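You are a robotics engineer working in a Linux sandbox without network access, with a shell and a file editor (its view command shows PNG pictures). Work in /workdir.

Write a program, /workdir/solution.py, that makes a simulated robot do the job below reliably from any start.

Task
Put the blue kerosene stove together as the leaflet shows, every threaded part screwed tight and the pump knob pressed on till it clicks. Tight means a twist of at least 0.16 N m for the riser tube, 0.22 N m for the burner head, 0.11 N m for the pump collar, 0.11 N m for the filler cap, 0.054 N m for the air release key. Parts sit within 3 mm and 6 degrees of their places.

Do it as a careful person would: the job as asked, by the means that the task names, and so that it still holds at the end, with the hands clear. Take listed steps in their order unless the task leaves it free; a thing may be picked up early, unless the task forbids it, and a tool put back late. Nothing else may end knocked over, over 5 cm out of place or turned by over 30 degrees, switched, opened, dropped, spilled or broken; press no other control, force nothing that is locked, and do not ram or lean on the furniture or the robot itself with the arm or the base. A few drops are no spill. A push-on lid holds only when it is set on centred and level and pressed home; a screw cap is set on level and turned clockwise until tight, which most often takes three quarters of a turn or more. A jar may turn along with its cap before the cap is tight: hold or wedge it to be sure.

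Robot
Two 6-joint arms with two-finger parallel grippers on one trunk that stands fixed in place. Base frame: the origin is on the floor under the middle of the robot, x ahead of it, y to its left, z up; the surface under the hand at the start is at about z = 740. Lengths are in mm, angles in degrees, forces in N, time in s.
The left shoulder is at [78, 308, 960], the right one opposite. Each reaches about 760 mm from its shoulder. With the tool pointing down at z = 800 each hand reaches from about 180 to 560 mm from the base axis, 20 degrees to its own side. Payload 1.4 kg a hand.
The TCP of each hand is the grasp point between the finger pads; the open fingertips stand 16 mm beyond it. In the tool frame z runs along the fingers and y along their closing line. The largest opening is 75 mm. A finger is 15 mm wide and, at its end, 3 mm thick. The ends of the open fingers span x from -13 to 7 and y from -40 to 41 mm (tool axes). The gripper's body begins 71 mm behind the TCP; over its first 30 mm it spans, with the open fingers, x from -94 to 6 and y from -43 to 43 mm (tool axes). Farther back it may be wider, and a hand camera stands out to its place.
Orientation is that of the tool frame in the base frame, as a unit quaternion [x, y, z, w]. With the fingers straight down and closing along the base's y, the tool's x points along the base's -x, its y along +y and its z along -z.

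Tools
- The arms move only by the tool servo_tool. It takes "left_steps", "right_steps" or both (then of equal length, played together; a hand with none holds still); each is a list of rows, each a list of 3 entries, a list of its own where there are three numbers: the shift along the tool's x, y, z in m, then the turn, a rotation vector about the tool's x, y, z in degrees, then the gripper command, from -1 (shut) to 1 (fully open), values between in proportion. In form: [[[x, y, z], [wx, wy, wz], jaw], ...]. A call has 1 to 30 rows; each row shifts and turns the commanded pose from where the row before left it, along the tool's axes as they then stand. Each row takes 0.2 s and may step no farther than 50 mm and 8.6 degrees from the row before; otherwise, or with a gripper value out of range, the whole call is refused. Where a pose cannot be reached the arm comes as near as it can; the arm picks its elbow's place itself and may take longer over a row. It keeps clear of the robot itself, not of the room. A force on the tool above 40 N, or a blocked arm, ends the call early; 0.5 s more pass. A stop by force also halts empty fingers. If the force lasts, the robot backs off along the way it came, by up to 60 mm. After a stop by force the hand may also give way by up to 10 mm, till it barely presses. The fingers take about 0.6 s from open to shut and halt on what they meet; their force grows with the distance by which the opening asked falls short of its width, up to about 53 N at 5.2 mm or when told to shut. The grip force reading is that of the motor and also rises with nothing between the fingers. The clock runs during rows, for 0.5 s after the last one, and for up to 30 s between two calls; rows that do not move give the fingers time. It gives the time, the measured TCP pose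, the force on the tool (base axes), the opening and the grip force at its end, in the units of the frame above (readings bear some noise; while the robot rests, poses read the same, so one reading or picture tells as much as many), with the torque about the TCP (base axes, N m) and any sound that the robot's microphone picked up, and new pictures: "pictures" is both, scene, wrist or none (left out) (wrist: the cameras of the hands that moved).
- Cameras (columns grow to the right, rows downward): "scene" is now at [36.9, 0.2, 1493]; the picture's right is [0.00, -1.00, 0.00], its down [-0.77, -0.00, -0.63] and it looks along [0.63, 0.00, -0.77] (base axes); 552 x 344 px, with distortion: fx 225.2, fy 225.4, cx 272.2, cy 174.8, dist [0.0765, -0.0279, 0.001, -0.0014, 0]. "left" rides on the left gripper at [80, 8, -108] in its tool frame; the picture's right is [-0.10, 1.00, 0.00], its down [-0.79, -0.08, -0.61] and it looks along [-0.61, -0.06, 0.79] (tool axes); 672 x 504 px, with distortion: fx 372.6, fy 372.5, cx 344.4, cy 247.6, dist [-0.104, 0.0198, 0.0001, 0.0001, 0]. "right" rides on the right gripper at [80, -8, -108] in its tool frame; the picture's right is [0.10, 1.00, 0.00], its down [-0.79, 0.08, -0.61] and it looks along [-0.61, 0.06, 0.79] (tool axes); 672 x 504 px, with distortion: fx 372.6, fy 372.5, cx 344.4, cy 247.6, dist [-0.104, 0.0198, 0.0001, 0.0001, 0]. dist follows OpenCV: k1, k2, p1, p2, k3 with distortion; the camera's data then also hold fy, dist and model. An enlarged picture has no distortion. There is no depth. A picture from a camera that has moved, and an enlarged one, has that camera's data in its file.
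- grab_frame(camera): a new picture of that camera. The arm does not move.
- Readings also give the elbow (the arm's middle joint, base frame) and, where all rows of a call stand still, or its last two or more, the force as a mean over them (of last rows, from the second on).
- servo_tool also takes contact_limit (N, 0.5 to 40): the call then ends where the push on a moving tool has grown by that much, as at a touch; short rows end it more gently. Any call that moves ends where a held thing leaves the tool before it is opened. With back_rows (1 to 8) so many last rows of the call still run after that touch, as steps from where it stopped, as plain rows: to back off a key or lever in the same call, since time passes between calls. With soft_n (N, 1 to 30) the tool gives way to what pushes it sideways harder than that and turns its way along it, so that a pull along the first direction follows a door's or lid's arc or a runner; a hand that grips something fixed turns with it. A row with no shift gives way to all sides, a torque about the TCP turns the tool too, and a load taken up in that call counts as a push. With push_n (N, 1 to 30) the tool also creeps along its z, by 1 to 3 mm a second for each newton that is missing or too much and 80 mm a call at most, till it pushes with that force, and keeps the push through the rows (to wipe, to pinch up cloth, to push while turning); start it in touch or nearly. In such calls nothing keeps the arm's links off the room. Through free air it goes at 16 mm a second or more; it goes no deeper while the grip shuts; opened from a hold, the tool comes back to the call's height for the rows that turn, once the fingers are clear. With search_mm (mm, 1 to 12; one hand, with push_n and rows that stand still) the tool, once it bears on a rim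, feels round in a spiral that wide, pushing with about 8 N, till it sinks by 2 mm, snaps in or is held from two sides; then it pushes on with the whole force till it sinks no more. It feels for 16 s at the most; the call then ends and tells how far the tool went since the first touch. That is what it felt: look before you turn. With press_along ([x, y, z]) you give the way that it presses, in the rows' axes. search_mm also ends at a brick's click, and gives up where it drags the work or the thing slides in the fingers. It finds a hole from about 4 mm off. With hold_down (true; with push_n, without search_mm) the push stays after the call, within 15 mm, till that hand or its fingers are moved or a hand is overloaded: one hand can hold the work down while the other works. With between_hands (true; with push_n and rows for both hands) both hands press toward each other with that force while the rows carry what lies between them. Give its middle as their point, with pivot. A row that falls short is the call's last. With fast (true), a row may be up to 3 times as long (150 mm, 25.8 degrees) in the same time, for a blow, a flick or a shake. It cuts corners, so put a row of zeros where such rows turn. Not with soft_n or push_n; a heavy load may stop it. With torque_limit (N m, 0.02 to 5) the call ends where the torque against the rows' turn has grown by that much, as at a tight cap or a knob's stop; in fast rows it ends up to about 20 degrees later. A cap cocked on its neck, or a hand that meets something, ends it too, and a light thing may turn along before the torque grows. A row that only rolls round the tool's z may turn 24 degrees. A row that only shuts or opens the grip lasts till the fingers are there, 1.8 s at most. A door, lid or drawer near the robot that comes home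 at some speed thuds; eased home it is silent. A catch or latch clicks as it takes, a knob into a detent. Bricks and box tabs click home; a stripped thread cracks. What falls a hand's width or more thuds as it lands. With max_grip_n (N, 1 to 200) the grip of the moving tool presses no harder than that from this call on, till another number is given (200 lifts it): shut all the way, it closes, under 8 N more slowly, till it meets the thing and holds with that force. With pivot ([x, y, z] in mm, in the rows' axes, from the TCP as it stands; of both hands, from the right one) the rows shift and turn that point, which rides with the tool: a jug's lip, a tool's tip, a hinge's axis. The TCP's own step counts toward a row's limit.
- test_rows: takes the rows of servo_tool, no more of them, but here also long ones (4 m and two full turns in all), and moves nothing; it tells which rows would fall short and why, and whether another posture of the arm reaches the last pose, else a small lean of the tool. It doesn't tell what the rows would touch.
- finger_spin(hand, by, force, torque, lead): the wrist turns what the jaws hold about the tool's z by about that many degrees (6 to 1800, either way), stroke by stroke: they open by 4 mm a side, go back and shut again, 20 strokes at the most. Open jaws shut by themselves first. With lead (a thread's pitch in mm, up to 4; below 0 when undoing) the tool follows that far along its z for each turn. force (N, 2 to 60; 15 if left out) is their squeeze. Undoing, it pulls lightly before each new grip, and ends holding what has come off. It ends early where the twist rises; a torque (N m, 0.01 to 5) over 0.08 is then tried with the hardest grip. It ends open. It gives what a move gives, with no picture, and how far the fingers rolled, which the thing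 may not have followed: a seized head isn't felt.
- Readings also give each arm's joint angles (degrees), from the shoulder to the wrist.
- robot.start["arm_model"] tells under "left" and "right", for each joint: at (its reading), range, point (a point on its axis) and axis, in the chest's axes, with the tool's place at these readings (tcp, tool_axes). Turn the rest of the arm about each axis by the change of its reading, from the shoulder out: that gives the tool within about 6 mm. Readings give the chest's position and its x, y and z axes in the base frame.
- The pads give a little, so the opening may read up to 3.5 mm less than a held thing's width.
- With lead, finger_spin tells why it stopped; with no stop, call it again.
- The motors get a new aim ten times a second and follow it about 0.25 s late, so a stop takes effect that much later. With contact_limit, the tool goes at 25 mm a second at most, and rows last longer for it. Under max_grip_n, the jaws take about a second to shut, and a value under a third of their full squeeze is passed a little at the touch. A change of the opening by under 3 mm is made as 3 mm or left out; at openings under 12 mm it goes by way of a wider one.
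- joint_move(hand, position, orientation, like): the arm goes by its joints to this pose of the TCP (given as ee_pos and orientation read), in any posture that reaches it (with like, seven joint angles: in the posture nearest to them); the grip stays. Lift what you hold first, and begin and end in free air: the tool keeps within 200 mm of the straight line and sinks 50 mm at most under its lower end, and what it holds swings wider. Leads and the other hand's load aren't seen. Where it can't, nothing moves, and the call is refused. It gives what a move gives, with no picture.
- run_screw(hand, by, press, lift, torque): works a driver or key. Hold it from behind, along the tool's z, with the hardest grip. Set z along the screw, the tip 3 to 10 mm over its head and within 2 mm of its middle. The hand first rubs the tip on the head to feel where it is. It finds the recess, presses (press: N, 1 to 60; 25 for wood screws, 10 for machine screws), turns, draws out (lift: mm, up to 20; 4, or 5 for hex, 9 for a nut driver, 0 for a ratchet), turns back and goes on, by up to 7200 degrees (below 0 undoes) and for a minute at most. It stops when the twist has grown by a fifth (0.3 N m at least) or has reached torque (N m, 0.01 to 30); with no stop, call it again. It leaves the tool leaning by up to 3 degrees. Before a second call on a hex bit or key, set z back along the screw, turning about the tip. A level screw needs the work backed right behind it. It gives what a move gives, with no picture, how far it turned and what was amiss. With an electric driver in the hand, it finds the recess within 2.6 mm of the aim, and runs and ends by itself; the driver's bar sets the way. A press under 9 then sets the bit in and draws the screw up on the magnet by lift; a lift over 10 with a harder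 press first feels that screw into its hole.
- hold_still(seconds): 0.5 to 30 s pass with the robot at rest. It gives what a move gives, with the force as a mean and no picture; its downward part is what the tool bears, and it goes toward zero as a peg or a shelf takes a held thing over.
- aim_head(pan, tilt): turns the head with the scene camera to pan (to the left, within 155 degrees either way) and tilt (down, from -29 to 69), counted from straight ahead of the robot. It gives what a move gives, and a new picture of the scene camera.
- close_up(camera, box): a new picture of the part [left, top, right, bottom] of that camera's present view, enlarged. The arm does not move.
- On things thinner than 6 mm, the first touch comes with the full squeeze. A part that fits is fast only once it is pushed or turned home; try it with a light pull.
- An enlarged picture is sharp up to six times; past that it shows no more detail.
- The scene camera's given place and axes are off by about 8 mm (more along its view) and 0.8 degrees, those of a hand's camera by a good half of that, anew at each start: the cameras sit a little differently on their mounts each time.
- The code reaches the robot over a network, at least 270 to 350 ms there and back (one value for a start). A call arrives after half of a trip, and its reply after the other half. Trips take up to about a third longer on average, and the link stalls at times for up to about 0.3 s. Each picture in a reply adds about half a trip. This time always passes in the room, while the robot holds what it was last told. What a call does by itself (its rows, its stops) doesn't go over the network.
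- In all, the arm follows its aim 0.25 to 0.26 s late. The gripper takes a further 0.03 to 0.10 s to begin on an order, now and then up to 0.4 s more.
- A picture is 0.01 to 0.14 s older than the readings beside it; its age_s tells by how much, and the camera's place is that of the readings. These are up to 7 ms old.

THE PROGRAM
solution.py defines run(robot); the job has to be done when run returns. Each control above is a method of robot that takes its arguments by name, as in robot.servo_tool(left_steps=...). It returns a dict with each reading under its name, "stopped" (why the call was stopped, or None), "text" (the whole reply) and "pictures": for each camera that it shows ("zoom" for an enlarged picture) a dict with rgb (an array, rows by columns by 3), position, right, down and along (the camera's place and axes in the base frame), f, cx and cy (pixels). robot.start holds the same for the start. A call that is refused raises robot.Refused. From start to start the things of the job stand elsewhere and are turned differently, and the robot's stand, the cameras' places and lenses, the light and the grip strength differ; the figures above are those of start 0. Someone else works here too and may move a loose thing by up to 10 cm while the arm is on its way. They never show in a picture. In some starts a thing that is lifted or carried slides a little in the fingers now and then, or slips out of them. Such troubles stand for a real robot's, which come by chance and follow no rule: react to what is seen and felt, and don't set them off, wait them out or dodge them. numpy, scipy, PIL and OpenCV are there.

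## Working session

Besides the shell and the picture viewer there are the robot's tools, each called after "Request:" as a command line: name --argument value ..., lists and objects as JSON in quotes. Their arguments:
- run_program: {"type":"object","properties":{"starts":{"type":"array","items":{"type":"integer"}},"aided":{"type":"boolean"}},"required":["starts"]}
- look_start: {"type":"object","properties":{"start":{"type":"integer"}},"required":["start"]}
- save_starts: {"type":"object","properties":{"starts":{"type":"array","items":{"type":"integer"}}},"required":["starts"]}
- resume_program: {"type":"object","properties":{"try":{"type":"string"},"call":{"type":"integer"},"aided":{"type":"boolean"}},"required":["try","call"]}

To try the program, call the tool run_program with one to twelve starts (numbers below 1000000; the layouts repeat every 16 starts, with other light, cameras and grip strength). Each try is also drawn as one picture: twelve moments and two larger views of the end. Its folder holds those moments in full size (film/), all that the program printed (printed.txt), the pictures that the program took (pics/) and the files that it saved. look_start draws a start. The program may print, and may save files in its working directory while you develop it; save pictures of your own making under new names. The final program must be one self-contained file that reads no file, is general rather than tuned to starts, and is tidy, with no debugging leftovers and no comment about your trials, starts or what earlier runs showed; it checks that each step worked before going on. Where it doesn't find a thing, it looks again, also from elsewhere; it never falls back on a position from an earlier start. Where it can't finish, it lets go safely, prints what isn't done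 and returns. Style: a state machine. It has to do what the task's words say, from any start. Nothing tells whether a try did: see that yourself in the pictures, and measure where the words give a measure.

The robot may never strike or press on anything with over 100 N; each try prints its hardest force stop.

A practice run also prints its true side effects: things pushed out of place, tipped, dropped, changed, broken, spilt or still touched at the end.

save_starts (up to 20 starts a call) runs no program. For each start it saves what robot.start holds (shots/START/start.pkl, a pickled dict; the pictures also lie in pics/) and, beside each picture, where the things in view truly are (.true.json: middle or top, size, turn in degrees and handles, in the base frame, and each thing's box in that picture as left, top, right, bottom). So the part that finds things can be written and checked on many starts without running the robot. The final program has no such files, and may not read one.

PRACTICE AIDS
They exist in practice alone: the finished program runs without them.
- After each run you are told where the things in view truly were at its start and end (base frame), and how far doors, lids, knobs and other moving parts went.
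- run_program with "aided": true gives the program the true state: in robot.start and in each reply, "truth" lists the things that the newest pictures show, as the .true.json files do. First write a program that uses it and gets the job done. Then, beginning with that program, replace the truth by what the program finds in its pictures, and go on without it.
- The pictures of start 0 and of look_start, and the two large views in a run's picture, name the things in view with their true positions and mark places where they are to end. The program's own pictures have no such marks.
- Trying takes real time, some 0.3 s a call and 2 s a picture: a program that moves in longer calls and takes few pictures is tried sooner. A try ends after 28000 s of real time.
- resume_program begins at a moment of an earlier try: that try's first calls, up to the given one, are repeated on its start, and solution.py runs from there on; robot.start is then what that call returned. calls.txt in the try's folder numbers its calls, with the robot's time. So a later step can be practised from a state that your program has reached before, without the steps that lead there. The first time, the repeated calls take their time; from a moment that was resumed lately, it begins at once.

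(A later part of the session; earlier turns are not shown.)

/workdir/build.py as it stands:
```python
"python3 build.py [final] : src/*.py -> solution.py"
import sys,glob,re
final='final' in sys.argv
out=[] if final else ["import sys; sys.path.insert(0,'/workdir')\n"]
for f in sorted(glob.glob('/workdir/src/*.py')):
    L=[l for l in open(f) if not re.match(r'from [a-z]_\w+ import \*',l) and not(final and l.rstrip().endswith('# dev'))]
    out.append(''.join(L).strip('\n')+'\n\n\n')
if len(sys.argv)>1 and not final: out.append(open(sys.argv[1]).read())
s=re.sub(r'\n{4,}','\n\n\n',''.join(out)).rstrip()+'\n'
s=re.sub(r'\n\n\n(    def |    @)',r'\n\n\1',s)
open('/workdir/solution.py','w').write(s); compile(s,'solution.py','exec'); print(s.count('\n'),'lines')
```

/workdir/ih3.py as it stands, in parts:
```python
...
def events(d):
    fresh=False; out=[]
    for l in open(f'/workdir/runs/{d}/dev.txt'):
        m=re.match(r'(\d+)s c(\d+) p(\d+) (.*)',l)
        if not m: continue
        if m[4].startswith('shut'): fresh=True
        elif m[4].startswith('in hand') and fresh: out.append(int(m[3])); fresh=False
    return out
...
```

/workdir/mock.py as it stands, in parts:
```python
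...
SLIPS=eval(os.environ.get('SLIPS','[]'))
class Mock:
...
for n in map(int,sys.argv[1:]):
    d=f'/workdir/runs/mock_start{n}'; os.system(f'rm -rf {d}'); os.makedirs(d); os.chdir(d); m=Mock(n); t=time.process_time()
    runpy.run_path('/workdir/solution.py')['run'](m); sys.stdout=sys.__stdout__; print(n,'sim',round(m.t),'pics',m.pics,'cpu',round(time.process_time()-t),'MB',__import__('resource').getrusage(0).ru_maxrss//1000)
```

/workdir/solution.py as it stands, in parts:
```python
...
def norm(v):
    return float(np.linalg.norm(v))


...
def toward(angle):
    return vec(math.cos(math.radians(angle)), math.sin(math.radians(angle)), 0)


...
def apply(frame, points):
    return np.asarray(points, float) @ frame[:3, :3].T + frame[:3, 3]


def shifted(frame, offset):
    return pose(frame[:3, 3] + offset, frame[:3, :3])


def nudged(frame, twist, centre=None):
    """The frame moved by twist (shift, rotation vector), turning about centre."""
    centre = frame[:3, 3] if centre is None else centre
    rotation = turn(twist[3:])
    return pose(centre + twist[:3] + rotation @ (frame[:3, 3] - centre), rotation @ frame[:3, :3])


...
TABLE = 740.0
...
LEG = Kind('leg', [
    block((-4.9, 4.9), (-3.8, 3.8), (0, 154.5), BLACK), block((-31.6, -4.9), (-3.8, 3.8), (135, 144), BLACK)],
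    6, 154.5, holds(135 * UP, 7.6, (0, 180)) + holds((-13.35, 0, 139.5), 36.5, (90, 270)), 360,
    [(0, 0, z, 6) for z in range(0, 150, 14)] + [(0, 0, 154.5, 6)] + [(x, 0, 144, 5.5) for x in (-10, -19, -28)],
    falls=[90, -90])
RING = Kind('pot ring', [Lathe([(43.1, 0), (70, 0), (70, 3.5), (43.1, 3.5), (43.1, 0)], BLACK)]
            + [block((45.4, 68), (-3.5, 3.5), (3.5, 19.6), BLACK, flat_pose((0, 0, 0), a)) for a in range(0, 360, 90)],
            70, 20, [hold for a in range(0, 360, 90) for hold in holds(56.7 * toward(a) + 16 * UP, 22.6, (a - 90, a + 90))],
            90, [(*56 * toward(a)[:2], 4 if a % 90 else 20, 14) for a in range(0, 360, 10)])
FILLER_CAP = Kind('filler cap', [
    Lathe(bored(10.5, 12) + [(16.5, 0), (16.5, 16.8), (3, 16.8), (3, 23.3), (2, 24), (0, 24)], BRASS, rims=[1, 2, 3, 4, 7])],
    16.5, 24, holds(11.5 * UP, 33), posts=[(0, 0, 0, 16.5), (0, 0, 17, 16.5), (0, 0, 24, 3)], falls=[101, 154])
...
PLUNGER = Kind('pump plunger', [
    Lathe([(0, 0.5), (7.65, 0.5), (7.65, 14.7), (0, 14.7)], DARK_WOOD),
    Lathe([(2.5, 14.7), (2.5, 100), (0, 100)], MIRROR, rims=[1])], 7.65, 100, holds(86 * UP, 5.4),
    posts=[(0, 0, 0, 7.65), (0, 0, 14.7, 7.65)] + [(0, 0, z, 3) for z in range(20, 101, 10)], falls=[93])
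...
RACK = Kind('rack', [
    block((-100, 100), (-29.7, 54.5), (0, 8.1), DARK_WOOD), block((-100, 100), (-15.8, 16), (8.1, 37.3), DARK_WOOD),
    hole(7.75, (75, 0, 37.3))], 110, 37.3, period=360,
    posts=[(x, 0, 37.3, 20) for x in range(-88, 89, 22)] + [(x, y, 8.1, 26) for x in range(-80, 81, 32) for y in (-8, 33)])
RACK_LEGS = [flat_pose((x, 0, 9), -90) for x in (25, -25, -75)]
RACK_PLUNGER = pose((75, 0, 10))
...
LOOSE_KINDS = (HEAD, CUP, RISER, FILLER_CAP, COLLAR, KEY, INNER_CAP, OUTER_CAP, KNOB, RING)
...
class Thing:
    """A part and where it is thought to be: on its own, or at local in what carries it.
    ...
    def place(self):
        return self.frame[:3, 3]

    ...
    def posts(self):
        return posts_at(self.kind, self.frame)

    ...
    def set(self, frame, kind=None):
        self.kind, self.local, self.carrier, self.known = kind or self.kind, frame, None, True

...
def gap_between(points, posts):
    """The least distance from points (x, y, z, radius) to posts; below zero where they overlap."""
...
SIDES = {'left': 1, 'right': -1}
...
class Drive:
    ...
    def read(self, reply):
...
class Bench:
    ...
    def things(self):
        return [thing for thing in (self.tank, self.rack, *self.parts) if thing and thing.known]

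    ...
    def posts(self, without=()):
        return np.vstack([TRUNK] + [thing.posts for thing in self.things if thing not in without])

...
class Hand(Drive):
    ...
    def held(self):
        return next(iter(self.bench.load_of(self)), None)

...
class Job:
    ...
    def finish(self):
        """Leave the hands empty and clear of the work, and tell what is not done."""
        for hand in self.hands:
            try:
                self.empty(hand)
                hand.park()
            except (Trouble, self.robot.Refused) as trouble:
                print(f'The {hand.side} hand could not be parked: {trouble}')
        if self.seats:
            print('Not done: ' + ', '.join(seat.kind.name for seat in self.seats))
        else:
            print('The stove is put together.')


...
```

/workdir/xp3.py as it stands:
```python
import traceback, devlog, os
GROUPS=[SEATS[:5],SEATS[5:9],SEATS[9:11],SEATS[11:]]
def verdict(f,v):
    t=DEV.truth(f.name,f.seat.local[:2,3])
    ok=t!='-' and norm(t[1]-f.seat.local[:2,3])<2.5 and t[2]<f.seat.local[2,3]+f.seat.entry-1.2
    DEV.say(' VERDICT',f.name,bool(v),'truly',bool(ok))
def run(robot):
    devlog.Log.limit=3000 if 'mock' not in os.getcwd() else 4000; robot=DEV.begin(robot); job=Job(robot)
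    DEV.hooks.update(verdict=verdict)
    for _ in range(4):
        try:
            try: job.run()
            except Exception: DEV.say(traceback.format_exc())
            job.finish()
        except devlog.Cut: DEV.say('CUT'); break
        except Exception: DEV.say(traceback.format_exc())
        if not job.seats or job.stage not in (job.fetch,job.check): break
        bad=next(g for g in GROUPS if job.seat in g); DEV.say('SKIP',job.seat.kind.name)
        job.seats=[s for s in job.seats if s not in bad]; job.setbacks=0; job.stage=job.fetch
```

```bash
cd /workdir && cat > fuzz.py <<'E'
"python3 fuzz.py FIRST LAST: mixed layouts, a mover and slips on the mock"
import sys; A=sys.argv[1:]; sys.argv=sys.argv[:1]
import shutil,io,contextlib,traceback
exec(open('/workdir/mock.py').read())
def clear_of(t,others,gap):
    return all(gap_between(np.c_[t.posts[:,:2],np.full(len(t.posts),TABLE),t.posts[:,3]],o.posts)>gap for o in others if o is not t)
class Fuzz(Mock):
    def __init__(s,n):
        super().__init__(n); R=s.R=np.random.default_rng(n); s.events=[]
        for _ in range(200):
            a,b,c=(Mock(int(k)) for k in R.integers(0,16,3))
            def jit(f,d=12,y=6): return nudged(f,np.r_[R.normal(0,d,2),0,0,0,R.normal(0,y)])
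            s.tank.set(jit(a.tank.frame,12,3)); rk=jit(b.things[1].frame,10,4)
            s.things=[s.tank,Thing(RACK,rk),Thing(PLUNGER,rk@RACK_PLUNGER)]+[Thing(LEG,rk@l) for l in RACK_LEGS]
            loose=[Thing(k,jit((b if k in(RING,FILLER_CAP) else c).things[6+i].frame,8,20)) for i,k in enumerate(LOOSE_KINDS)]
            if R.random()<.5:
                i,j=R.choice([i for i,k in enumerate(LOOSE_KINDS) if k not in(RING,FILLER_CAP)],2,replace=False)
                loose[i].local,loose[j].local=loose[j].local,loose[i].local
            if all(clear_of(t,loose+s.things,12) for t in loose) and clear_of(s.tank,s.things,25): break
        s.things+=loose; s.moves=int(R.integers(0,3)); s.slips=[0,0,.1,.2][R.integers(4)]; s.grips=0; s.seen=set()
    def step(s,h,jaw):
        had=s.held[h]; super().step(h,jaw); R=s.R
        if s.held[h] and not had and s.held[h][0] is not s.tank:
            t=s.held[h][0]
            if t.z0<TABLE+15 and R.random()<s.slips and len(s.events)<5:
                ways=[k.angle for k in t.kind.ways]; SLIPS[:]=[(t.kind.name,R.uniform(8,60),int(R.choice(ways)),R.normal(0,18,2),R.uniform(0,360))]
                if t.kind in(LEG,PLUNGER) and R.random()<.6: SLIPS[0]=(t.kind.name,10,'rack')
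                s.events.append(('slip',round(s.t),t.kind.name,SLIPS[0][2]))
        if had and not s.held[h]:
            t=had[0]
            if t is not s.tank and abs(t.place[2]-TABLE)<1:
                for _ in range(30):
                    if clear_of(t,[o for o in s.things if o.place[2]<TABLE+20],-3): break
                    t.set(shifted(t.frame,np.r_[R.normal(0,12,2),0]))
    def grab_frame(s,camera):
        R=s.R
        if s.moves and camera in SIDES and not s.held[camera] and s.t>45:
            P=apply(s.T[camera],(0,0,60)); t=min(s.things[6:],key=lambda t:norm(t.middle-P))
            if norm(t.middle-P)<35 and abs(t.place[2]-TABLE)<1 and R.random()<(.5 if s.t<80 else .1):
                f=t.frame; s.moves-=1
                for _ in range(50):
                    t.set(nudged(f,np.r_[R.uniform(40,100)*toward(R.uniform(0,360))[:2],0,0,0,R.uniform(-30,30)]))
                    if clear_of(t,s.things,15) and 260<t.place[0]<800 and abs(t.place[1])<540: s.events.append(('moved',round(s.t),t.kind.name,t.place[:2].round().tolist())); break
                else: t.set(f)
        return super().grab_frame(camera)
src=open('/workdir/solution.py').read().replace('for _ in range(4):\n        try:\n            try: job.run()','for _ in range(1):\n        try:\n            try: job.run()')
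for n in range(int(A[0]),int(A[-1])+1):
    d=f'/workdir/runs/mock_start{n}'; os.system(f'rm -rf {d}'); os.makedirs(d); os.chdir(d); SLIPS[:]=[]; m=Fuzz(n); t=time.process_time(); open('solution.py','w').write(src)
    out=io.StringIO()
    with contextlib.redirect_stdout(out),contextlib.redirect_stderr(io.StringIO()):
        try: runpy.run_path('solution.py')['run'](m)
        except BaseException: print('CRASH',traceback.format_exc()[-300:])
    L=out.getvalue().strip().split('\n'); ok=L[-1].startswith('The stove')
    if ok: shutil.rmtree('p'); os.remove('log.pkl')
    print(n,'OK ' if ok else 'BAD',round(m.t),'s cpu',round(time.process_time()-t),m.events,dict(Counter(l[9:] for l in L if l.startswith('Setback'))),'' if ok else L[-1][:60],'TB' if 'Traceback' in open('dev.txt').read() else '',flush=True)
E
python3 build.py xp3.py && (OMP_NUM_THREADS=1 timeout 500 python3 fuzz.py 1000 1001 > fz0.txt 2>&1 & OMP_NUM_THREADS=1 timeout 500 python3 fuzz.py 1002 1003 > fz1.txt 2>&1; wait); cat fz0.txt fz1.txt; df -h /workdir | tail -1
```

```text
2952 lines
1000 OK  1227 s cpu 119 [('slip', 47, 'riser tube', 0), ('moved', 803, 'filler cap', [492.0, -49.0])] {'the riser tube has slipped in the fingers': 1}  
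1001 BAD 777 s cpu 99 [('moved', 503, 'inner burner cap', [442.0, -288.0]), ('moved', 506, 'inner burner cap', [393.0, -263.0]), ('slip', 550, 'outer burner cap', 0), ('slip', 657, 'leg', 90), ('slip', 693, 'leg', 'rack')] {'the outer burner cap has slipped in the fingers': 1, 'the leg has slipped in the fingers': 2, 'the fingers have missed the leg': 1, 'the leg is out of reach': 9} Not done: leg, pot ring, filler cap, air release key, pump p 
1002 OK  1272 s cpu 132 [('moved', 214, 'pump knob', [684.0, -149.0]), ('slip', 486, 'inner burner cap', 90)] {'the inner burner cap has slipped in the fingers': 1, 'the inner burner cap is not on the stove': 1}  
1003 OK  1174 s cpu 118 [('moved', 112, 'outer burner cap', [705.0, -296.0]), ('slip', 632, 'leg', 'rack'), ('slip', 648, 'leg', 'rack')] {'the leg has slipped in the fingers': 2}  
/dev/vda        252G  9.9G   72G  13% /
```

```bash
cd /workdir && cut -c1-200 runs/mock_start1001/dev.txt | sed -n '/^65[0-9]s/,$p' | grep -v "wrist\|land\|shove\|place_at" | head -90
```

```text
652s c343 p75 sight rack 9.0 [-.21 -1.2 .01 -.02 -.04 -.29] 1.0 291
652s c343 p75 before left leg 10 -57.0 [-.18 -1.3 .00 .00 -.00 -.29]
659s c347 p75 shut 35.0 [.02 -.06 .01] -
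661s c348 p75 SETBACK Trouble('the leg has slipped in the fingers')
661s c348 p75 STATE recover
666s c352 p75 STATE resume
666s c352 p75 STATE fetch
666s c352 p75 ===== leg 140MB
668s c354 p76 sight rack 9.0 [.09 1.3 -.15 .18 .30 .60] .61 239
668s c354 p76 before left leg 10 -54.9 [.24 1.3 .00 -.00 .00 .56]
675s c358 p76 shut .00 [.32 .28 -.03] -
675s c358 p76 SETBACK Trouble('the fingers have missed the leg')
675s c358 p76 STATE recover
680s c362 p76 STATE resume
680s c362 p76 STATE search
683s c364 p77 adopt ((leg 90 .79 101))
683s c364 p77 STATE resume
683s c364 p77 STATE examine
686s c366 p78 adopt ((t ring 0 .91 4) (leg 90 .85 32))
686s c367 p79 recognise leg 90 ((0 -142 .65 .41 0) (90 -140 .84 .95 56) (90 40 .82 .95 56) (90 41 .74 .80 53) (90 -140 .70 .74 40)) -
686s c367 p79 STATE resume
686s c367 p79 STATE fetch
686s c367 p79 ===== leg 155MB
689s c369 p80 sight rack 9.0 [-.31 -1.1 .10 -.02 -.08 -.52] 1.0 198
689s c369 p80 before left leg 20 -53.0 [.15 -1.4 .00 .00 .00 -.53]
694s c372 p80 shut 35.0 [.68 .02 .02] -
696s c373 p80 SETBACK Trouble('the leg has slipped in the fingers')
696s c373 p80 STATE recover
702s c377 p80 STATE resume
702s c377 p80 STATE fetch
702s c377 p80 ===== leg 140MB
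704s c379 p81 sight rack 9.0 [.13 .87 -.03 .17 -.03 .29] 1.0 200
704s c379 p81 before left leg 20 -52.4 [-.12 1.0 .00 -.00 .00 .29]
710s c383 p81 shut 35.0 [.30 .21 .04] -
712s c384 p81 STATE insert
712s c384 p81 tip 10 0 [-.24 .97 .00] [-36.9 20.6 92.6 56.7 -26.1 83.3] (0 0)
718s c387 p83 in hand [-1.2 -.18 -2.4 .02 .03 .12] 1.0 .88 564
718s c387 p83 sight tank 5 [.56 .82 -.07 .12 -.04 .07] 1.0 769
718s c387 p83 measured [-9.6 -1.4 58.2] 12.4 35.0 -
718s c387 p83 try 0
736s c397 p83  upright [-1.9 1.5 -.53] 5.3 35.0 -
736s c397 p83  VERDICT leg True truly False
738s c398 p83  lower 0 1.5 [.81 .51 -.37] 1.4 35.0 -
738s c398 p83 STATE release
743s c401 p83 STATE check
743s c403 p85 sight tank 5 [-.47 -.76 .19 -.05 .04 -.11] 1.0 957
748s c406 p87 sight tank 5 [-.55 -.43 .12 -.06 -.04 -.12] 1.0 334
753s c409 p89 sight tank 5 [-.07 -.09 .13 -.03 .01 .07] 1.0 865
753s c409 p89 SITS leg 6 [.06 -.06 -.12 -.03 -.04 .03] 1.0 766 -
753s c409 p89 STATE tick_off
753s c409 p89 STATE fetch
753s c409 p89 ===== leg 172MB
753s c409 p89 SETBACK Trouble('the leg is out of reach')
753s c409 p89 STATE recover
756s c411 p89 STATE resume
756s c411 p89 STATE fetch
756s c411 p89 ===== leg 172MB
756s c411 p89 SETBACK Trouble('the leg is out of reach')
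756s c411 p89 STATE recover
758s c413 p89 STATE resume
758s c413 p89 STATE fetch
758s c413 p89 ===== leg 172MB
758s c413 p89 SETBACK Trouble('the leg is out of reach')
758s c413 p89 STATE recover
760s c415 p89 STATE resume
760s c415 p89 STATE fetch
760s c415 p89 ===== leg 172MB
760s c415 p89 SETBACK Trouble('the leg is out of reach')
760s c415 p89 STATE recover
762s c417 p89 STATE resume
762s c417 p89 STATE fetch
762s c417 p89 ===== leg 172MB
762s c417 p89 SETBACK Trouble('the leg is out of reach')
762s c417 p89 STATE recover
765s c419 p89 STATE resume
765s c419 p89 STATE fetch
765s c419 p89 ===== leg 172MB
765s c419 p89 SETBACK Trouble('the leg is out of reach')
765s c419 p89 STATE recover
767s c421 p89 STATE resume
767s c421 p89 STATE fetch
767s c421 p89 ===== leg 172MB
767s c421 p89 SETBACK Trouble('the leg is out of reach')
767s c421 p89 STATE recover
769s c423 p89 STATE resume
769s c423 p89 STATE fetch
769s c423 p89 ===== leg 172MB
769s c423 p89 SETBACK Trouble('the leg is out of reach')
769s c423 p89 STATE recover
771s c425 p89 STATE resume
```

```bash
cd /workdir && for r in 020 021 022 023 024 025 026 027 028; do echo -n "$r: "; ls -d runs/${r}_start* | wc -l; done; grep -H "slipped\|is not where\|lost the" runs/02[0-8]_start*/printed.txt | sed 's/runs.//; s/.printed.txt:Setback: the//' | uniq -c | cut -c1-90; grep -l "recognise leg\|recognise pump plunger\|recognise pot" runs/0*/dev.txt
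```

```text
020: 2
021: 12
022: 12
023: 12
024: 12
025: 12
026: 12
027: 8
028: 8
      1 021_start320 fingers have lost the burner head
      1 021_start323 pump collar is not where it was
      1 021_start324 fingers have lost the burner head
      1 021_start325 fingers have lost the filler cap
      2 021_start325 fingers have lost the pump collar
      2 021_start329 fingers have lost the filler cap
      1 021_start330 fingers have lost the burner head
      1 021_start331 fingers have lost the pump collar
      1 022_start401 fingers have lost the burner head
      1 022_start409 outer burner cap is not where it was
      5 022_start409 air release key is not where it was
      3 023_start400 leg has slipped in the fingers
      1 023_start402 priming cup is not where it was
      1 023_start402 priming cup has slipped in the fingers
      2 023_start405 fingers have lost the filler cap
      2 023_start410 pump plunger has slipped in the fingers
      3 023_start410 leg has slipped in the fingers
      2 023_start410 leg is not where it seemed to be
      1 023_start410 leg has slipped in the fingers
      1 023_start412 pump collar is not where it was
      1 023_start413 riser tube has slipped in the fingers
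      1 024_start496 fingers have lost the air release key
      4 024_start499 pot ring is not where it seemed to be
      1 024_start500 fingers have lost the burner head
      1 024_start501 pump collar has slipped in the fingers
      1 024_start501 filler cap has slipped in the fingers
      1 024_start503 riser tube has slipped in the fingers
      1 024_start504 fingers have lost the pump collar
      1 024_start506 filler cap has slipped in the fingers
      1 025_start510 priming cup has slipped in the fingers
      1 025_start510 pot ring has slipped in the fingers
      1 025_start512 pot ring has slipped in the fingers
      1 025_start512 filler cap has slipped in the fingers
      1 025_start513 inner burner cap is not where it was
      1 025_start516 leg is not where it seemed to be
      1 025_start517 leg has slipped in the fingers
      1 025_start518 air release key is not where it was
      5 026_start527 pump knob is not where it was
      1 026_start527 pump collar has slipped in the fingers
      2 026_start531 leg has slipped in the fingers
      2 026_start531 leg is not where it seemed to be
      1 027_start520 pot ring has slipped in the fingers
      1 027_start520 fingers have lost the air release key
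      1 027_start520 fingers have lost the pump collar
      1 027_start529 pot ring has slipped in the fingers
      1 027_start531 filler cap has slipped in the fingers
      2 027_start532 pot ring has slipped in the fingers
      1 027_start534 pump collar is not where it was
      1 027_start534 leg has slipped in the fingers
      2 027_start534 pot ring has slipped in the fingers
      1 028_start527 riser tube has slipped in the fingers
      1 028_start537 priming cup is not where it was
      1 028_start539 pump collar is not where it was
      8 028_start539 pump collar is not where it seemed to be
runs/023_start400/dev.txt
runs/023_start410/dev.txt
runs/024_start497/dev.txt
runs/024_start501/dev.txt
runs/025_start512/dev.txt
runs/025_start516/dev.txt
runs/025_start517/dev.txt
runs/027_start520/dev.txt
runs/027_start529/dev.txt
runs/027_start534/dev.txt
```

```bash
cd /workdir && cp -r src src_029 && rm -rf runs/mock_start100[023] && (OMP_NUM_THREADS=1 nohup nice -n 15 python3 fuzz.py 1004 1040 > fz0.txt 2>&1 &) ; sleep 2; echo started
```

```text
started
```

Request:
run_program --starts '[527,533,539,541,542,543,544,545,546,547,548,549]' --aided true

```text
start 527: the program ran to its end; ended at 1533 s after 701 calls; force stops 0; side effects: none; picture: runs/029_start527/film.png
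truly, at the start (base frame, mm): stove tank middle [607.0, -55.0, 801.0], turned -85.0 degrees; priming cup middle [442.0, -309.0, 746.0], turned -74.0 degrees; inner burner cap middle [504.0, -273.0, 749.0], turned -91.0 degrees; outer burner cap middle [619.0, -292.0, 754.0], turned -125.0 degrees; stove leg middle [472.0, 333.0, 827.0], turned -179.0 degrees; stove leg middle [473.0, 283.0, 827.0], turned -180.0 degrees; stove leg middle [473.0, 233.0, 827.0], turned -180.0 degrees; pot ring middle [618.0, 222.0, 750.0], turned -106.0 degrees; pump plunger middle [458.0, 183.0, 800.0], turned -89.0 degrees; riser tube middle [398.0, -132.0, 769.0], turned -94.0 degrees; burner head middle [434.0, -423.0, 763.0], turned -108.0 degrees; pump collar middle [534.0, -338.0, 747.0], turned -99.0 degrees; pump knob middle [794.0, -307.0, 751.0], turned -115.0 degrees; filler cap middle [373.0, 301.0, 752.0], turned -92.0 degrees; air release key middle [538.0, -413.0, 751.0], turned -111.0 degrees; stove leg rack middle [470.0, 258.0, 759.0], turned -89.0 degrees
truly, at the end (base frame, mm): stove tank middle [334.0, -18.0, 801.0], turned -86.0 degrees; outer burner cap middle [329.0, 51.0, 866.0], turned -80.0 degrees; stove leg middle [325.0, 113.0, 827.0], turned 94.0 degrees; stove leg middle [387.0, 22.0, 827.0], turned -26.0 degrees; stove leg middle [276.0, 14.0, 827.0], turned -147.0 degrees; pot ring middle [328.0, 50.0, 902.0], turned -77.0 degrees; pump plunger middle [369.0, -113.0, 850.0], turned -133.0 degrees; riser tube middle [329.0, 50.0, 799.0], turned -40.0 degrees; burner head middle [329.0, 50.0, 841.0], turned -64.0 degrees; pump collar middle [368.0, -113.0, 859.0], turned -85.0 degrees; pump knob middle [369.0, -113.0, 902.0], turned -83.0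 degrees; filler cap middle [309.0, -116.0, 858.0], turned -165.0 degrees; air release key middle [309.0, -116.0, 875.0], turned -146.0 degrees; stove leg rack middle [471.0, 262.0, 759.0], turned -89.0 degrees
The stove is put together.

start 533: the program ran to its end; ended at 1653 s after 743 calls; force stops 0; side effects: none; picture: runs/029_start533/film.png
truly, at the start (base frame, mm): stove tank middle [539.0, -1.0, 801.0], turned -99.0 degrees; priming cup middle [384.0, -223.0, 746.0], turned -105.0 degrees; inner burner cap middle [566.0, -206.0, 749.0], turned -73.0 degrees; outer burner cap middle [460.0, -213.0, 754.0], turned -88.0 degrees; stove leg middle [496.0, 373.0, 827.0], turned -180.0 degrees; stove leg middle [496.0, 323.0, 827.0], turned -180.0 degrees; stove leg middle [496.0, 273.0, 827.0], turned -180.0 degrees; pot ring middle [666.0, 331.0, 750.0], turned -96.0 degrees; pump plunger middle [481.0, 223.0, 800.0], turned -90.0 degrees; riser tube middle [388.0, -134.0, 769.0], turned -84.0 degrees; burner head middle [464.0, -365.0, 763.0], turned -93.0 degrees; pump collar middle [594.0, -320.0, 747.0], turned -110.0 degrees; pump knob middle [589.0, -263.0, 751.0], turned -129.0 degrees; filler cap middle [590.0, 489.0, 752.0], turned -56.0 degrees; air release key middle [518.0, -492.0, 751.0], turned -111.0 degrees; stove leg rack middle [493.0, 298.0, 759.0], turned -90.0 degrees
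truly, at the end (base frame, mm): stove tank middle [354.0, -43.0, 801.0], turned -80.0 degrees; outer burner cap middle [342.0, 24.0, 866.0], turned -47.0 degrees; stove leg middle [330.0, 87.0, 827.0], turned 102.0 degrees; stove leg middle [402.0, 3.0, 827.0], turned -19.0 degrees; stove leg middle [293.0, -18.0, 827.0], turned -139.0 degrees; pot ring middle [339.0, 26.0, 902.0], turned -170.0 degrees; pump plunger middle [399.0, -133.0, 850.0], turned -126.0 degrees; burner head middle [341.0, 24.0, 841.0], turned -54.0 degrees; pump collar middle [400.0, -133.0, 859.0], turned -59.0 degrees; pump knob middle [399.0, -133.0, 902.0], turned -104.0 degrees; filler cap middle [341.0, -144.0, 858.0], turned -92.0 degrees; air release key middle [341.0, -144.0, 875.0], turned -153.0 degrees; stove leg rack middle [493.0, 298.0, 759.0], turned -90.0 degrees
The stove is put together.

start 539: the program ran to its end; ended at 1468 s after 683 calls; force stops 1, the hardest at 40 N; side effects: none; picture: runs/029_start539/film.png
truly, at the start (base frame, mm): stove tank middle [641.0, 53.0, 801.0], turned -93.0 degrees; priming cup middle [410.0, -177.0, 746.0], turned -89.0 degrees; inner burner cap middle [531.0, -213.0, 749.0], turned -93.0 degrees; outer burner cap middle [602.0, -236.0, 754.0], turned -64.0 degrees; stove leg middle [376.0, 401.0, 827.0], turned -152.0 degrees; stove leg middle [399.0, 357.0, 827.0], turned -152.0 degrees; stove leg middle [422.0, 313.0, 827.0], turned -152.0 degrees; pot ring middle [655.0, 406.0, 750.0], turned -80.0 degrees; pump plunger middle [432.0, 262.0, 800.0], turned -62.0 degrees; riser tube middle [484.0, -144.0, 769.0], turned -63.0 degrees; burner head middle [400.0, -337.0, 763.0], turned -117.0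 degrees; pump collar middle [464.0, -256.0, 747.0], turned -110.0 degrees; pump knob middle [575.0, -337.0, 751.0], turned -129.0 degrees; filler cap middle [471.0, 540.0, 752.0], turned -76.0 degrees; air release key middle [595.0, -394.0, 751.0], turned -108.0 degrees; stove leg rack middle [408.0, 334.0, 759.0], turned -62.0 degrees
truly, at the end (base frame, mm): stove tank middle [325.0, -24.0, 801.0], turned -88.0 degrees; outer burner cap middle [322.0, 44.0, 866.0], turned 2.0 degrees; stove leg middle [320.0, 109.0, 827.0], turned 92.0 degrees; stove leg middle [379.0, 15.0, 827.0], turned -28.0 degrees; stove leg middle [268.0, 10.0, 827.0], turned -148.0 degrees; pot ring middle [323.0, 44.0, 902.0], turned -177.0 degrees; pump plunger middle [358.0, -119.0, 850.0], turned -110.0 degrees; riser tube middle [322.0, 45.0, 799.0], turned -43.0 degrees; burner head middle [322.0, 45.0, 841.0], turned -76.0 degrees; pump collar middle [358.0, -119.0, 859.0], turned -91.0 degrees; pump knob middle [358.0, -119.0, 902.0], turned 159.0 degrees; filler cap middle [298.0, -122.0, 858.0], turned 165.0 degrees; air release key middle [298.0, -122.0, 875.0], turned -149.0 degrees; stove leg rack middle [406.0, 335.0, 759.0], turned -62.0 degrees
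Setback: the fingers have missed the air release key
The stove is put together.

start 541: the program ran to its end; ended at 1560 s after 747 calls; force stops 0; side effects: none; picture: runs/029_start541/film.png
truly, at the start (base frame, mm): stove tank middle [576.0, 35.0, 801.0], turned -95.0 degrees; priming cup middle [391.0, -206.0, 746.0], turned -54.0 degrees; inner burner cap middle [541.0, -165.0, 749.0], turned -73.0 degrees; outer burner cap middle [568.0, -236.0, 754.0], turned -99.0 degrees; stove leg middle [394.0, 404.0, 827.0], turned 168.0 degrees; stove leg middle [384.0, 355.0, 827.0], turned 168.0 degrees; stove leg middle [374.0, 306.0, 827.0], turned 168.0 degrees; pot ring middle [554.0, 332.0, 750.0], turned -95.0 degrees; pump plunger middle [349.0, 260.0, 800.0], turned -102.0 degrees; riser tube middle [398.0, -139.0, 769.0], turned -89.0 degrees; burner head middle [487.0, -322.0, 763.0], turned -81.0 degrees; pump collar middle [459.0, -244.0, 747.0], turned -85.0 degrees; pump knob middle [733.0, -267.0, 751.0], turned -125.0 degrees; filler cap middle [479.0, 540.0, 752.0], turned -91.0 degrees; air release key middle [590.0, -389.0, 751.0], turned -103.0 degrees; stove leg rack middle [377.0, 331.0, 759.0], turned -102.0 degrees
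truly, at the end (base frame, mm): stove tank middle [317.0, -22.0, 801.0], turned -87.0 degrees; outer burner cap middle [313.0, 46.0, 866.0], turned -161.0 degrees; stove leg middle [311.0, 111.0, 827.0], turned 93.0 degrees; stove leg middle [371.0, 17.0, 827.0], turned -27.0 degrees; stove leg middle [259.0, 12.0, 827.0], turned -148.0 degrees; pot ring middle [313.0, 48.0, 902.0], turned -178.0 degrees; pump plunger middle [350.0, -116.0, 850.0], turned -149.0 degrees; burner head middle [314.0, 47.0, 841.0], turned -51.0 degrees; pump collar middle [350.0, -117.0, 859.0], turned -70.0 degrees; pump knob middle [350.0, -116.0, 902.0], turned -118.0 degrees; filler cap middle [290.0, -120.0, 858.0], turned 150.0 degrees; air release key middle [290.0, -120.0, 875.0], turned 34.0 degrees; stove leg rack middle [375.0, 330.0, 759.0], turned -102.0 degrees
Setback: the fingers sit askew on the air release key
The stove is put together.

start 542: the program ran to its end; ended at 1749 s after 846 calls; force stops 1, the hardest at 40 N; side effects: none; picture: runs/029_start542/film.png
truly, at the start (base frame, mm): stove tank middle [609.0, 47.0, 801.0], turned -91.0 degrees; priming cup middle [589.0, -238.0, 746.0], turned -96.0 degrees; inner burner cap middle [480.0, -44.0, 749.0], turned -109.0 degrees; outer burner cap middle [467.0, -149.0, 754.0], turned -81.0 degrees; stove leg middle [372.0, 363.0, 827.0], turned -176.0 degrees; stove leg middle [375.0, 313.0, 827.0], turned -176.0 degrees; stove leg middle [379.0, 263.0, 827.0], turned -176.0 degrees; pot ring middle [559.0, 374.0, 750.0], turned -75.0 degrees; pump plunger middle [367.0, 212.0, 800.0], turned -86.0 degrees; riser tube middle [409.0, -163.0, 769.0], turned -62.0 degrees;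 burner head middle [371.0, -296.0, 763.0], turned -112.0 degrees; pump collar middle [468.0, -333.0, 747.0], turned -58.0 degrees; pump knob middle [555.0, -346.0, 751.0], turned -90.0 degrees; filler cap middle [414.0, 431.0, 752.0], turned -96.0 degrees; air release key middle [392.0, -401.0, 751.0], turned -87.0 degrees; stove leg rack middle [374.0, 288.0, 759.0], turned -86.0 degrees
truly, at the end (base frame, mm): stove tank middle [327.0, -20.0, 801.0], turned -87.0 degrees; outer burner cap middle [322.0, 48.0, 866.0], turned -61.0 degrees; stove leg middle [319.0, 112.0, 827.0], turned 93.0 degrees; stove leg middle [379.0, 20.0, 827.0], turned -27.0 degrees; stove leg middle [269.0, 14.0, 827.0], turned -147.0 degrees; pot ring middle [322.0, 49.0, 902.0], turned -87.0 degrees; pump plunger middle [361.0, -114.0, 850.0], turned -136.0 degrees; burner head middle [323.0, 49.0, 841.0], turned -78.0 degrees; pump collar middle [361.0, -114.0, 862.0], turned -121.0 degrees; pump knob middle [361.0, -114.0, 902.0], turned -54.0 degrees; filler cap middle [301.0, -118.0, 858.0], turned -105.0 degrees; air release key middle [301.0, -118.0, 875.0], turned -32.0 degrees; stove leg rack middle [374.0, 289.0, 759.0], turned -87.0 degrees
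Setback: the filler cap has slipped in the fingers
Setback: the fingers have missed the air release key
Setback: the pump knob has slipped in the fingers
The stove is put together.

start 543: the program ran to its end; ended at 1536 s after 737 calls; force stops 0; side effects: none; picture: runs/029_start543/film.png
truly, at the start (base frame, mm): stove tank middle [607.0, -55.0, 801.0], turned -85.0 degrees; priming cup middle [442.0, -309.0, 746.0], turned -74.0 degrees; inner burner cap middle [504.0, -273.0, 749.0], turned -91.0 degrees; outer burner cap middle [619.0, -292.0, 754.0], turned -125.0 degrees; stove leg middle [472.0, 333.0, 827.0], turned -179.0 degrees; stove leg middle [473.0, 283.0, 827.0], turned -180.0 degrees; stove leg middle [473.0, 233.0, 827.0], turned -180.0 degrees; pot ring middle [618.0, 222.0, 750.0], turned -106.0 degrees; pump plunger middle [458.0, 183.0, 800.0], turned -89.0 degrees; riser tube middle [398.0, -132.0, 769.0], turned -94.0 degrees; burner head middle [434.0, -423.0, 763.0], turned -108.0 degrees; pump collar middle [534.0, -338.0, 747.0], turned -99.0 degrees; pump knob middle [794.0, -307.0, 751.0], turned -115.0 degrees; filler cap middle [373.0, 301.0, 752.0], turned -92.0 degrees; air release key middle [538.0, -413.0, 751.0], turned -111.0 degrees; stove leg rack middle [470.0, 258.0, 759.0], turned -89.0 degrees
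truly, at the end (base frame, mm): stove tank middle [331.0, -20.0, 801.0], turned -86.0 degrees; outer burner cap middle [326.0, 48.0, 866.0], turned -88.0 degrees; stove leg middle [322.0, 113.0, 827.0], turned 94.0 degrees; stove leg middle [384.0, 20.0, 827.0], turned -26.0 degrees; stove leg middle [274.0, 13.0, 827.0], turned -146.0 degrees; pot ring middle [327.0, 49.0, 902.0], turned -87.0 degrees; pump plunger middle [367.0, -115.0, 850.0], turned -130.0 degrees; burner head middle [326.0, 48.0, 841.0], turned -65.0 degrees; pump collar middle [367.0, -115.0, 859.0], turned -37.0 degrees; pump knob middle [367.0, -115.0, 902.0], turned -86.0 degrees; filler cap middle [307.0, -119.0, 858.0], turned -166.0 degrees; air release key middle [307.0, -119.0, 875.0], turned -146.0 degrees; stove leg rack middle [470.0, 258.0, 759.0], turned -90.0 degrees
Setback: the fingers have missed the pump collar
The stove is put together.

start 544: the program ran to its end; ended at 1613 s after 747 calls; force stops 0; side effects: none; picture: runs/029_start544/film.png
truly, at the start (base frame, mm): stove tank middle [518.0, 37.0, 801.0], turned -97.0 degrees; priming cup middle [452.0, -246.0, 746.0], turned -87.0 degrees; inner burner cap middle [618.0, -169.0, 749.0], turned -102.0 degrees; outer burner cap middle [583.0, -254.0, 754.0], turned -79.0 degrees; stove leg middle [402.0, 407.0, 827.0], turned -170.0 degrees; stove leg middle [411.0, 358.0, 827.0], turned -170.0 degrees; stove leg middle [419.0, 309.0, 827.0], turned -170.0 degrees; pot ring middle [617.0, 382.0, 750.0], turned -77.0 degrees; pump plunger middle [413.0, 257.0, 800.0], turned -80.0 degrees; riser tube middle [443.0, -183.0, 769.0], turned -75.0 degrees; burner head middle [435.0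, -328.0, 763.0], turned -77.0 degrees; pump collar middle [522.0, -309.0, 747.0], turned -69.0 degrees; pump knob middle [679.0, -345.0, 751.0], turned -121.0 degrees; filler cap middle [401.0, 504.0, 752.0], turned -72.0 degrees; air release key middle [548.0, -362.0, 751.0], turned -83.0 degrees; stove leg rack middle [412.0, 333.0, 759.0], turned -80.0 degrees
truly, at the end (base frame, mm): stove tank middle [312.0, -26.0, 801.0], turned -91.0 degrees; outer burner cap middle [313.0, 43.0, 866.0], turned -33.0 degrees; stove leg middle [314.0, 107.0, 827.0], turned 89.0 degrees; stove leg middle [368.0, 11.0, 827.0], turned -31.0 degrees; stove leg middle [257.0, 11.0, 827.0], turned -151.0 degrees; pot ring middle [314.0, 44.0, 902.0], turned 179.0 degrees; pump plunger middle [340.0, -122.0, 850.0], turned -134.0 degrees; riser tube middle [313.0, 43.0, 799.0], turned 14.0 degrees; burner head middle [313.0, 43.0, 841.0], turned -43.0 degrees; pump collar middle [340.0, -123.0, 859.0], turned 15.0 degrees; pump knob middle [340.0, -122.0, 902.0], turned -76.0 degrees; filler cap middle [280.0, -122.0, 858.0], turned 167.0 degrees; air release key middle [280.0, -122.0, 875.0], turned -151.0 degrees; stove leg rack middle [412.0, 333.0, 759.0], turned -80.0 degrees
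Setback: the burner head is not where it was
The stove is put together.

start 545: the program ran to its end; ended at 1934 s after 931 calls; force stops 0; side effects: none; picture: runs/029_start545/film.png
truly, at the start (base frame, mm): stove tank middle [636.0, 47.0, 801.0], turned -81.0 degrees; priming cup middle [365.0, -123.0, 746.0], turned -126.0 degrees; inner burner cap middle [431.0, -87.0, 749.0], turned -101.0 degrees; outer burner cap middle [624.0, -228.0, 754.0], turned -97.0 degrees; stove leg middle [427.0, 372.0, 827.0], turned 180.0 degrees; stove leg middle [427.0, 322.0, 827.0], turned 180.0 degrees; stove leg middle [427.0, 272.0, 827.0], turned 180.0 degrees; pot ring middle [637.0, 366.0, 750.0], turned -90.0 degrees; pump plunger middle [412.0, 222.0, 800.0], turned -90.0 degrees; riser tube middle [434.0, -144.0, 769.0], turned -106.0 degrees; burner head middle [380.0, -266.0, 763.0], turned -121.0 degrees; pump collar middle [489.0, -199.0, 747.0], turned -122.0 degrees; pump knob middle [597.0, -328.0, 751.0], turned -73.0 degrees; filler cap middle [480.0, 526.0, 752.0], turned -79.0 degrees; air release key middle [537.0, -380.0, 751.0], turned -123.0 degrees; stove leg rack middle [424.0, 297.0, 759.0], turned -90.0 degrees
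truly, at the end (base frame, mm): stove tank middle [338.0, -29.0, 801.0], turned -87.0 degrees; outer burner cap middle [335.0, 40.0, 866.0], turned -51.0 degrees; stove leg middle [331.0, 104.0, 827.0], turned 93.0 degrees; stove leg middle [391.0, 11.0, 827.0], turned -27.0 degrees; stove leg middle [281.0, 5.0, 827.0], turned -147.0 degrees; pot ring middle [336.0, 41.0, 902.0], turned -177.0 degrees; pump plunger middle [372.0, -123.0, 850.0], turned -131.0 degrees; riser tube middle [335.0, 40.0, 799.0], turned -102.0 degrees; burner head middle [335.0, 40.0, 841.0], turned -87.0 degrees; pump collar middle [372.0, -123.0, 859.0], turned -119.0 degrees; pump knob middle [372.0, -123.0, 902.0], turned -145.0 degrees; filler cap middle [312.0, -127.0, 858.0], turned 162.0 degrees; air release key middle [312.0, -127.0, 875.0], turned -147.0 degrees; stove leg rack middle [424.0, 297.0, 759.0], turned -90.0 degrees
Setback: the outer burner cap does not go in
Setback: the fingers have lost the air release key
The stove is put together.

start 546: the program ran to its end; ended at 1512 s after 703 calls; force stops 0; side effects: none; picture: runs/029_start546/film.png
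truly, at the start (base frame, mm): stove tank middle [589.0, 58.0, 801.0], turned -84.0 degrees; priming cup middle [463.0, -166.0, 746.0], turned -70.0 degrees; inner burner cap middle [527.0, -156.0, 749.0], turned -99.0 degrees; outer burner cap middle [659.0, -222.0, 754.0], turned -100.0 degrees; stove leg middle [483.0, 425.0, 827.0], turned 167.0 degrees; stove leg middle [471.0, 376.0, 827.0], turned 167.0 degrees; stove leg middle [460.0, 327.0, 827.0], turned 167.0 degrees; pot ring middle [645.0, 404.0, 750.0], turned -94.0 degrees; pump plunger middle [434.0, 282.0, 800.0], turned -103.0 degrees; riser tube middle [394.0, -123.0, 769.0], turned -96.0 degrees; burner head middle [421.0, -330.0, 763.0], turned -114.0 degrees; pump collar middle [651.0, -353.0, 747.0], turned -116.0 degrees; pump knob middle [555.0, -326.0, 751.0], turned -105.0 degrees; filler cap middle [396.0, 496.0, 752.0], turned -82.0 degrees; air release key middle [523.0, -423.0, 751.0], turned -60.0 degrees; stove leg rack middle [463.0, 352.0, 759.0], turned -103.0 degrees
truly, at the end (base frame, mm): stove tank middle [313.0, -19.0, 801.0], turned -91.0 degrees; outer burner cap middle [313.0, 49.0, 866.0], turned -53.0 degrees; stove leg middle [315.0, 114.0, 827.0], turned 89.0 degrees; stove leg middle [369.0, 17.0, 827.0], turned -31.0 degrees; stove leg middle [258.0, 19.0, 827.0], turned -151.0 degrees; pot ring middle [313.0, 51.0, 902.0], turned 179.0 degrees; pump plunger middle [341.0, -116.0, 850.0], turned -169.0 degrees; burner head middle [314.0, 50.0, 841.0], turned -88.0 degrees; pump collar middle [341.0, -116.0, 859.0], turned -84.0 degrees; pump knob middle [341.0, -116.0, 902.0], turned -75.0 degrees; filler cap middle [281.0, -115.0, 858.0], turned 160.0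 degrees; air release key middle [281.0, -115.0, 875.0], turned 30.0 degrees; stove leg rack middle [463.0, 352.0, 759.0], turned -103.0 degrees
Setback: the pot ring has slipped in the fingers
The stove is put together.

start 547: the program ran to its end; ended at 1457 s after 653 calls; force stops 0; side effects: none; picture: runs/029_start547/film.png
truly, at the start (base frame, mm): stove tank middle [540.0, 37.0, 801.0], turned -92.0 degrees; priming cup middle [486.0, -247.0, 746.0], turned -85.0 degrees; inner burner cap middle [492.0, -185.0, 749.0], turned -72.0 degrees; outer burner cap middle [612.0, -199.0, 754.0], turned -90.0 degrees; stove leg middle [515.0, 400.0, 827.0], turned 154.0 degrees; stove leg middle [493.0, 356.0, 827.0], turned 154.0 degrees; stove leg middle [471.0, 311.0, 827.0], turned 154.0 degrees; pot ring middle [665.0, 354.0, 750.0], turned -76.0 degrees; pump plunger middle [436.0, 272.0, 800.0], turned -116.0 degrees; riser tube middle [421.0, -170.0, 769.0], turned -75.0 degrees; burner head middle [407.0, -235.0, 763.0], turned -109.0 degrees; pump collar middle [483.0, -321.0, 747.0], turned -63.0 degrees; pump knob middle [587.0, -301.0, 751.0], turned -83.0 degrees; filler cap middle [424.0, 492.0, 752.0], turned -105.0 degrees; air release key middle [403.0, -371.0, 751.0], turned -54.0 degrees; stove leg rack middle [480.0, 334.0, 759.0], turned -116.0 degrees
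truly, at the end (base frame, mm): stove tank middle [336.0, -22.0, 801.0], turned -87.0 degrees; outer burner cap middle [333.0, 46.0, 866.0], turned -73.0 degrees; stove leg middle [329.0, 111.0, 827.0], turned 93.0 degrees; stove leg middle [389.0, 17.0, 827.0], turned -27.0 degrees; stove leg middle [279.0, 12.0, 827.0], turned -147.0 degrees; pot ring middle [332.0, 46.0, 902.0], turned -178.0 degrees; pump plunger middle [370.0, -117.0, 850.0], turned -164.0 degrees; burner head middle [333.0, 46.0, 841.0], turned -64.0 degrees; pump collar middle [370.0, -117.0, 859.0], turned -34.0 degrees; pump knob middle [370.0, -117.0, 902.0], turned -36.0 degrees; filler cap middle [310.0, -120.0, 858.0], turned 138.0 degrees; air release key middle [310.0, -120.0, 875.0], turned 32.0 degrees; stove leg rack middle [479.0, 335.0, 759.0], turned -116.0 degrees
The stove is put together.

start 548: the program ran to its end; ended at 1436 s after 689 calls; force stops 0; side effects: none; picture: runs/029_start548/film.png
truly, at the start (base frame, mm): stove tank middle [512.0, -10.0, 801.0], turned -96.0 degrees; priming cup middle [405.0, -281.0, 746.0], turned -79.0 degrees; inner burner cap middle [549.0, -233.0, 749.0], turned -108.0 degrees; outer burner cap middle [671.0, -269.0, 754.0], turned -99.0 degrees; stove leg middle [457.0, 370.0, 827.0], turned 167.0 degrees; stove leg middle [445.0, 321.0, 827.0], turned 167.0 degrees; stove leg middle [434.0, 272.0, 827.0], turned 167.0 degrees; pot ring middle [657.0, 271.0, 750.0], turned -74.0 degrees; pump plunger middle [408.0, 227.0, 800.0], turned -103.0 degrees; riser tube middle [497.0, -232.0, 769.0], turned -103.0 degrees; burner head middle [469.0, -373.0, 763.0], turned -87.0 degrees; pump collar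 middle [629.0, -343.0, 747.0], turned -74.0 degrees; pump knob middle [564.0, -355.0, 751.0], turned -83.0 degrees; filler cap middle [411.0, 466.0, 752.0], turned -54.0 degrees; air release key middle [513.0, -311.0, 751.0], turned -54.0 degrees; stove leg rack middle [437.0, 297.0, 759.0], turned -103.0 degrees
truly, at the end (base frame, mm): stove tank middle [327.0, -28.0, 801.0], turned -90.0 degrees; outer burner cap middle [327.0, 41.0, 866.0], turned -57.0 degrees; stove leg middle [327.0, 106.0, 827.0], turned 90.0 degrees; stove leg middle [382.0, 8.0, 827.0], turned -30.0 degrees; stove leg middle [271.0, 9.0, 827.0], turned -150.0 degrees; pot ring middle [327.0, 42.0, 902.0], turned 179.0 degrees; pump plunger middle [356.0, -124.0, 850.0], turned -154.0 degrees; burner head middle [327.0, 41.0, 841.0], turned -42.0 degrees; pump collar middle [355.0, -124.0, 859.0], turned -45.0 degrees; pump knob middle [356.0, -124.0, 902.0], turned -50.0 degrees; filler cap middle [295.0, -124.0, 858.0], turned -161.0 degrees; air release key middle [295.0, -124.0, 875.0], turned 30.0 degrees; stove leg rack middle [437.0, 297.0, 759.0], turned -103.0 degrees
The stove is put together.

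start 549: the program ran to its end; ended at 1537 s after 709 calls; force stops 0; side effects: none; picture: runs/029_start549/film.png
truly, at the start (base frame, mm): stove tank middle [539.0, -1.0, 801.0], turned -99.0 degrees; priming cup middle [384.0, -223.0, 746.0], turned -105.0 degrees; inner burner cap middle [566.0, -206.0, 749.0], turned -73.0 degrees; outer burner cap middle [460.0, -213.0, 754.0], turned -88.0 degrees; stove leg middle [496.0, 373.0, 827.0], turned -180.0 degrees; stove leg middle [496.0, 323.0, 827.0], turned -180.0 degrees; stove leg middle [496.0, 273.0, 827.0], turned -180.0 degrees; pot ring middle [666.0, 331.0, 750.0], turned -96.0 degrees; pump plunger middle [481.0, 223.0, 800.0], turned -90.0 degrees; riser tube middle [388.0, -134.0, 769.0], turned -84.0 degrees; burner head middle [464.0, -365.0, 763.0], turned -93.0 degrees; pump collar middle [594.0, -320.0, 747.0], turned -110.0 degrees; pump knob middle [589.0, -263.0, 751.0], turned -129.0 degrees; filler cap middle [590.0, 489.0, 752.0], turned -56.0 degrees; air release key middle [518.0, -492.0, 751.0], turned -111.0 degrees; stove leg rack middle [493.0, 298.0, 759.0], turned -90.0 degrees
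truly, at the end (base frame, mm): stove tank middle [322.0, -19.0, 801.0], turned -89.0 degrees; outer burner cap middle [321.0, 49.0, 866.0], turned -58.0 degrees; stove leg middle [376.0, 18.0, 827.0], turned -29.0 degrees; stove leg middle [319.0, 113.0, 827.0], turned 91.0 degrees; stove leg middle [265.0, 16.0, 827.0], turned -149.0 degrees; pot ring middle [320.0, 48.0, 902.0], turned -179.0 degrees; pump plunger middle [353.0, -115.0, 850.0], turned -131.0 degrees; riser tube middle [320.0, 49.0, 799.0], turned 16.0 degrees; burner head middle [320.0, 49.0, 841.0], turned -53.0 degrees; pump collar middle [353.0, -115.0, 859.0], turned -51.0 degrees; pump knob middle [353.0, -115.0, 902.0], turned -98.0 degrees; filler cap middle [293.0, -116.0, 858.0], turned -147.0 degrees; air release key middle [293.0, -116.0, 875.0], turned 31.0 degrees; stove leg rack middle [493.0, 298.0, 759.0], turned -89.0 degrees
Setback: the fingers have missed the riser tube
The stove is put together.
```

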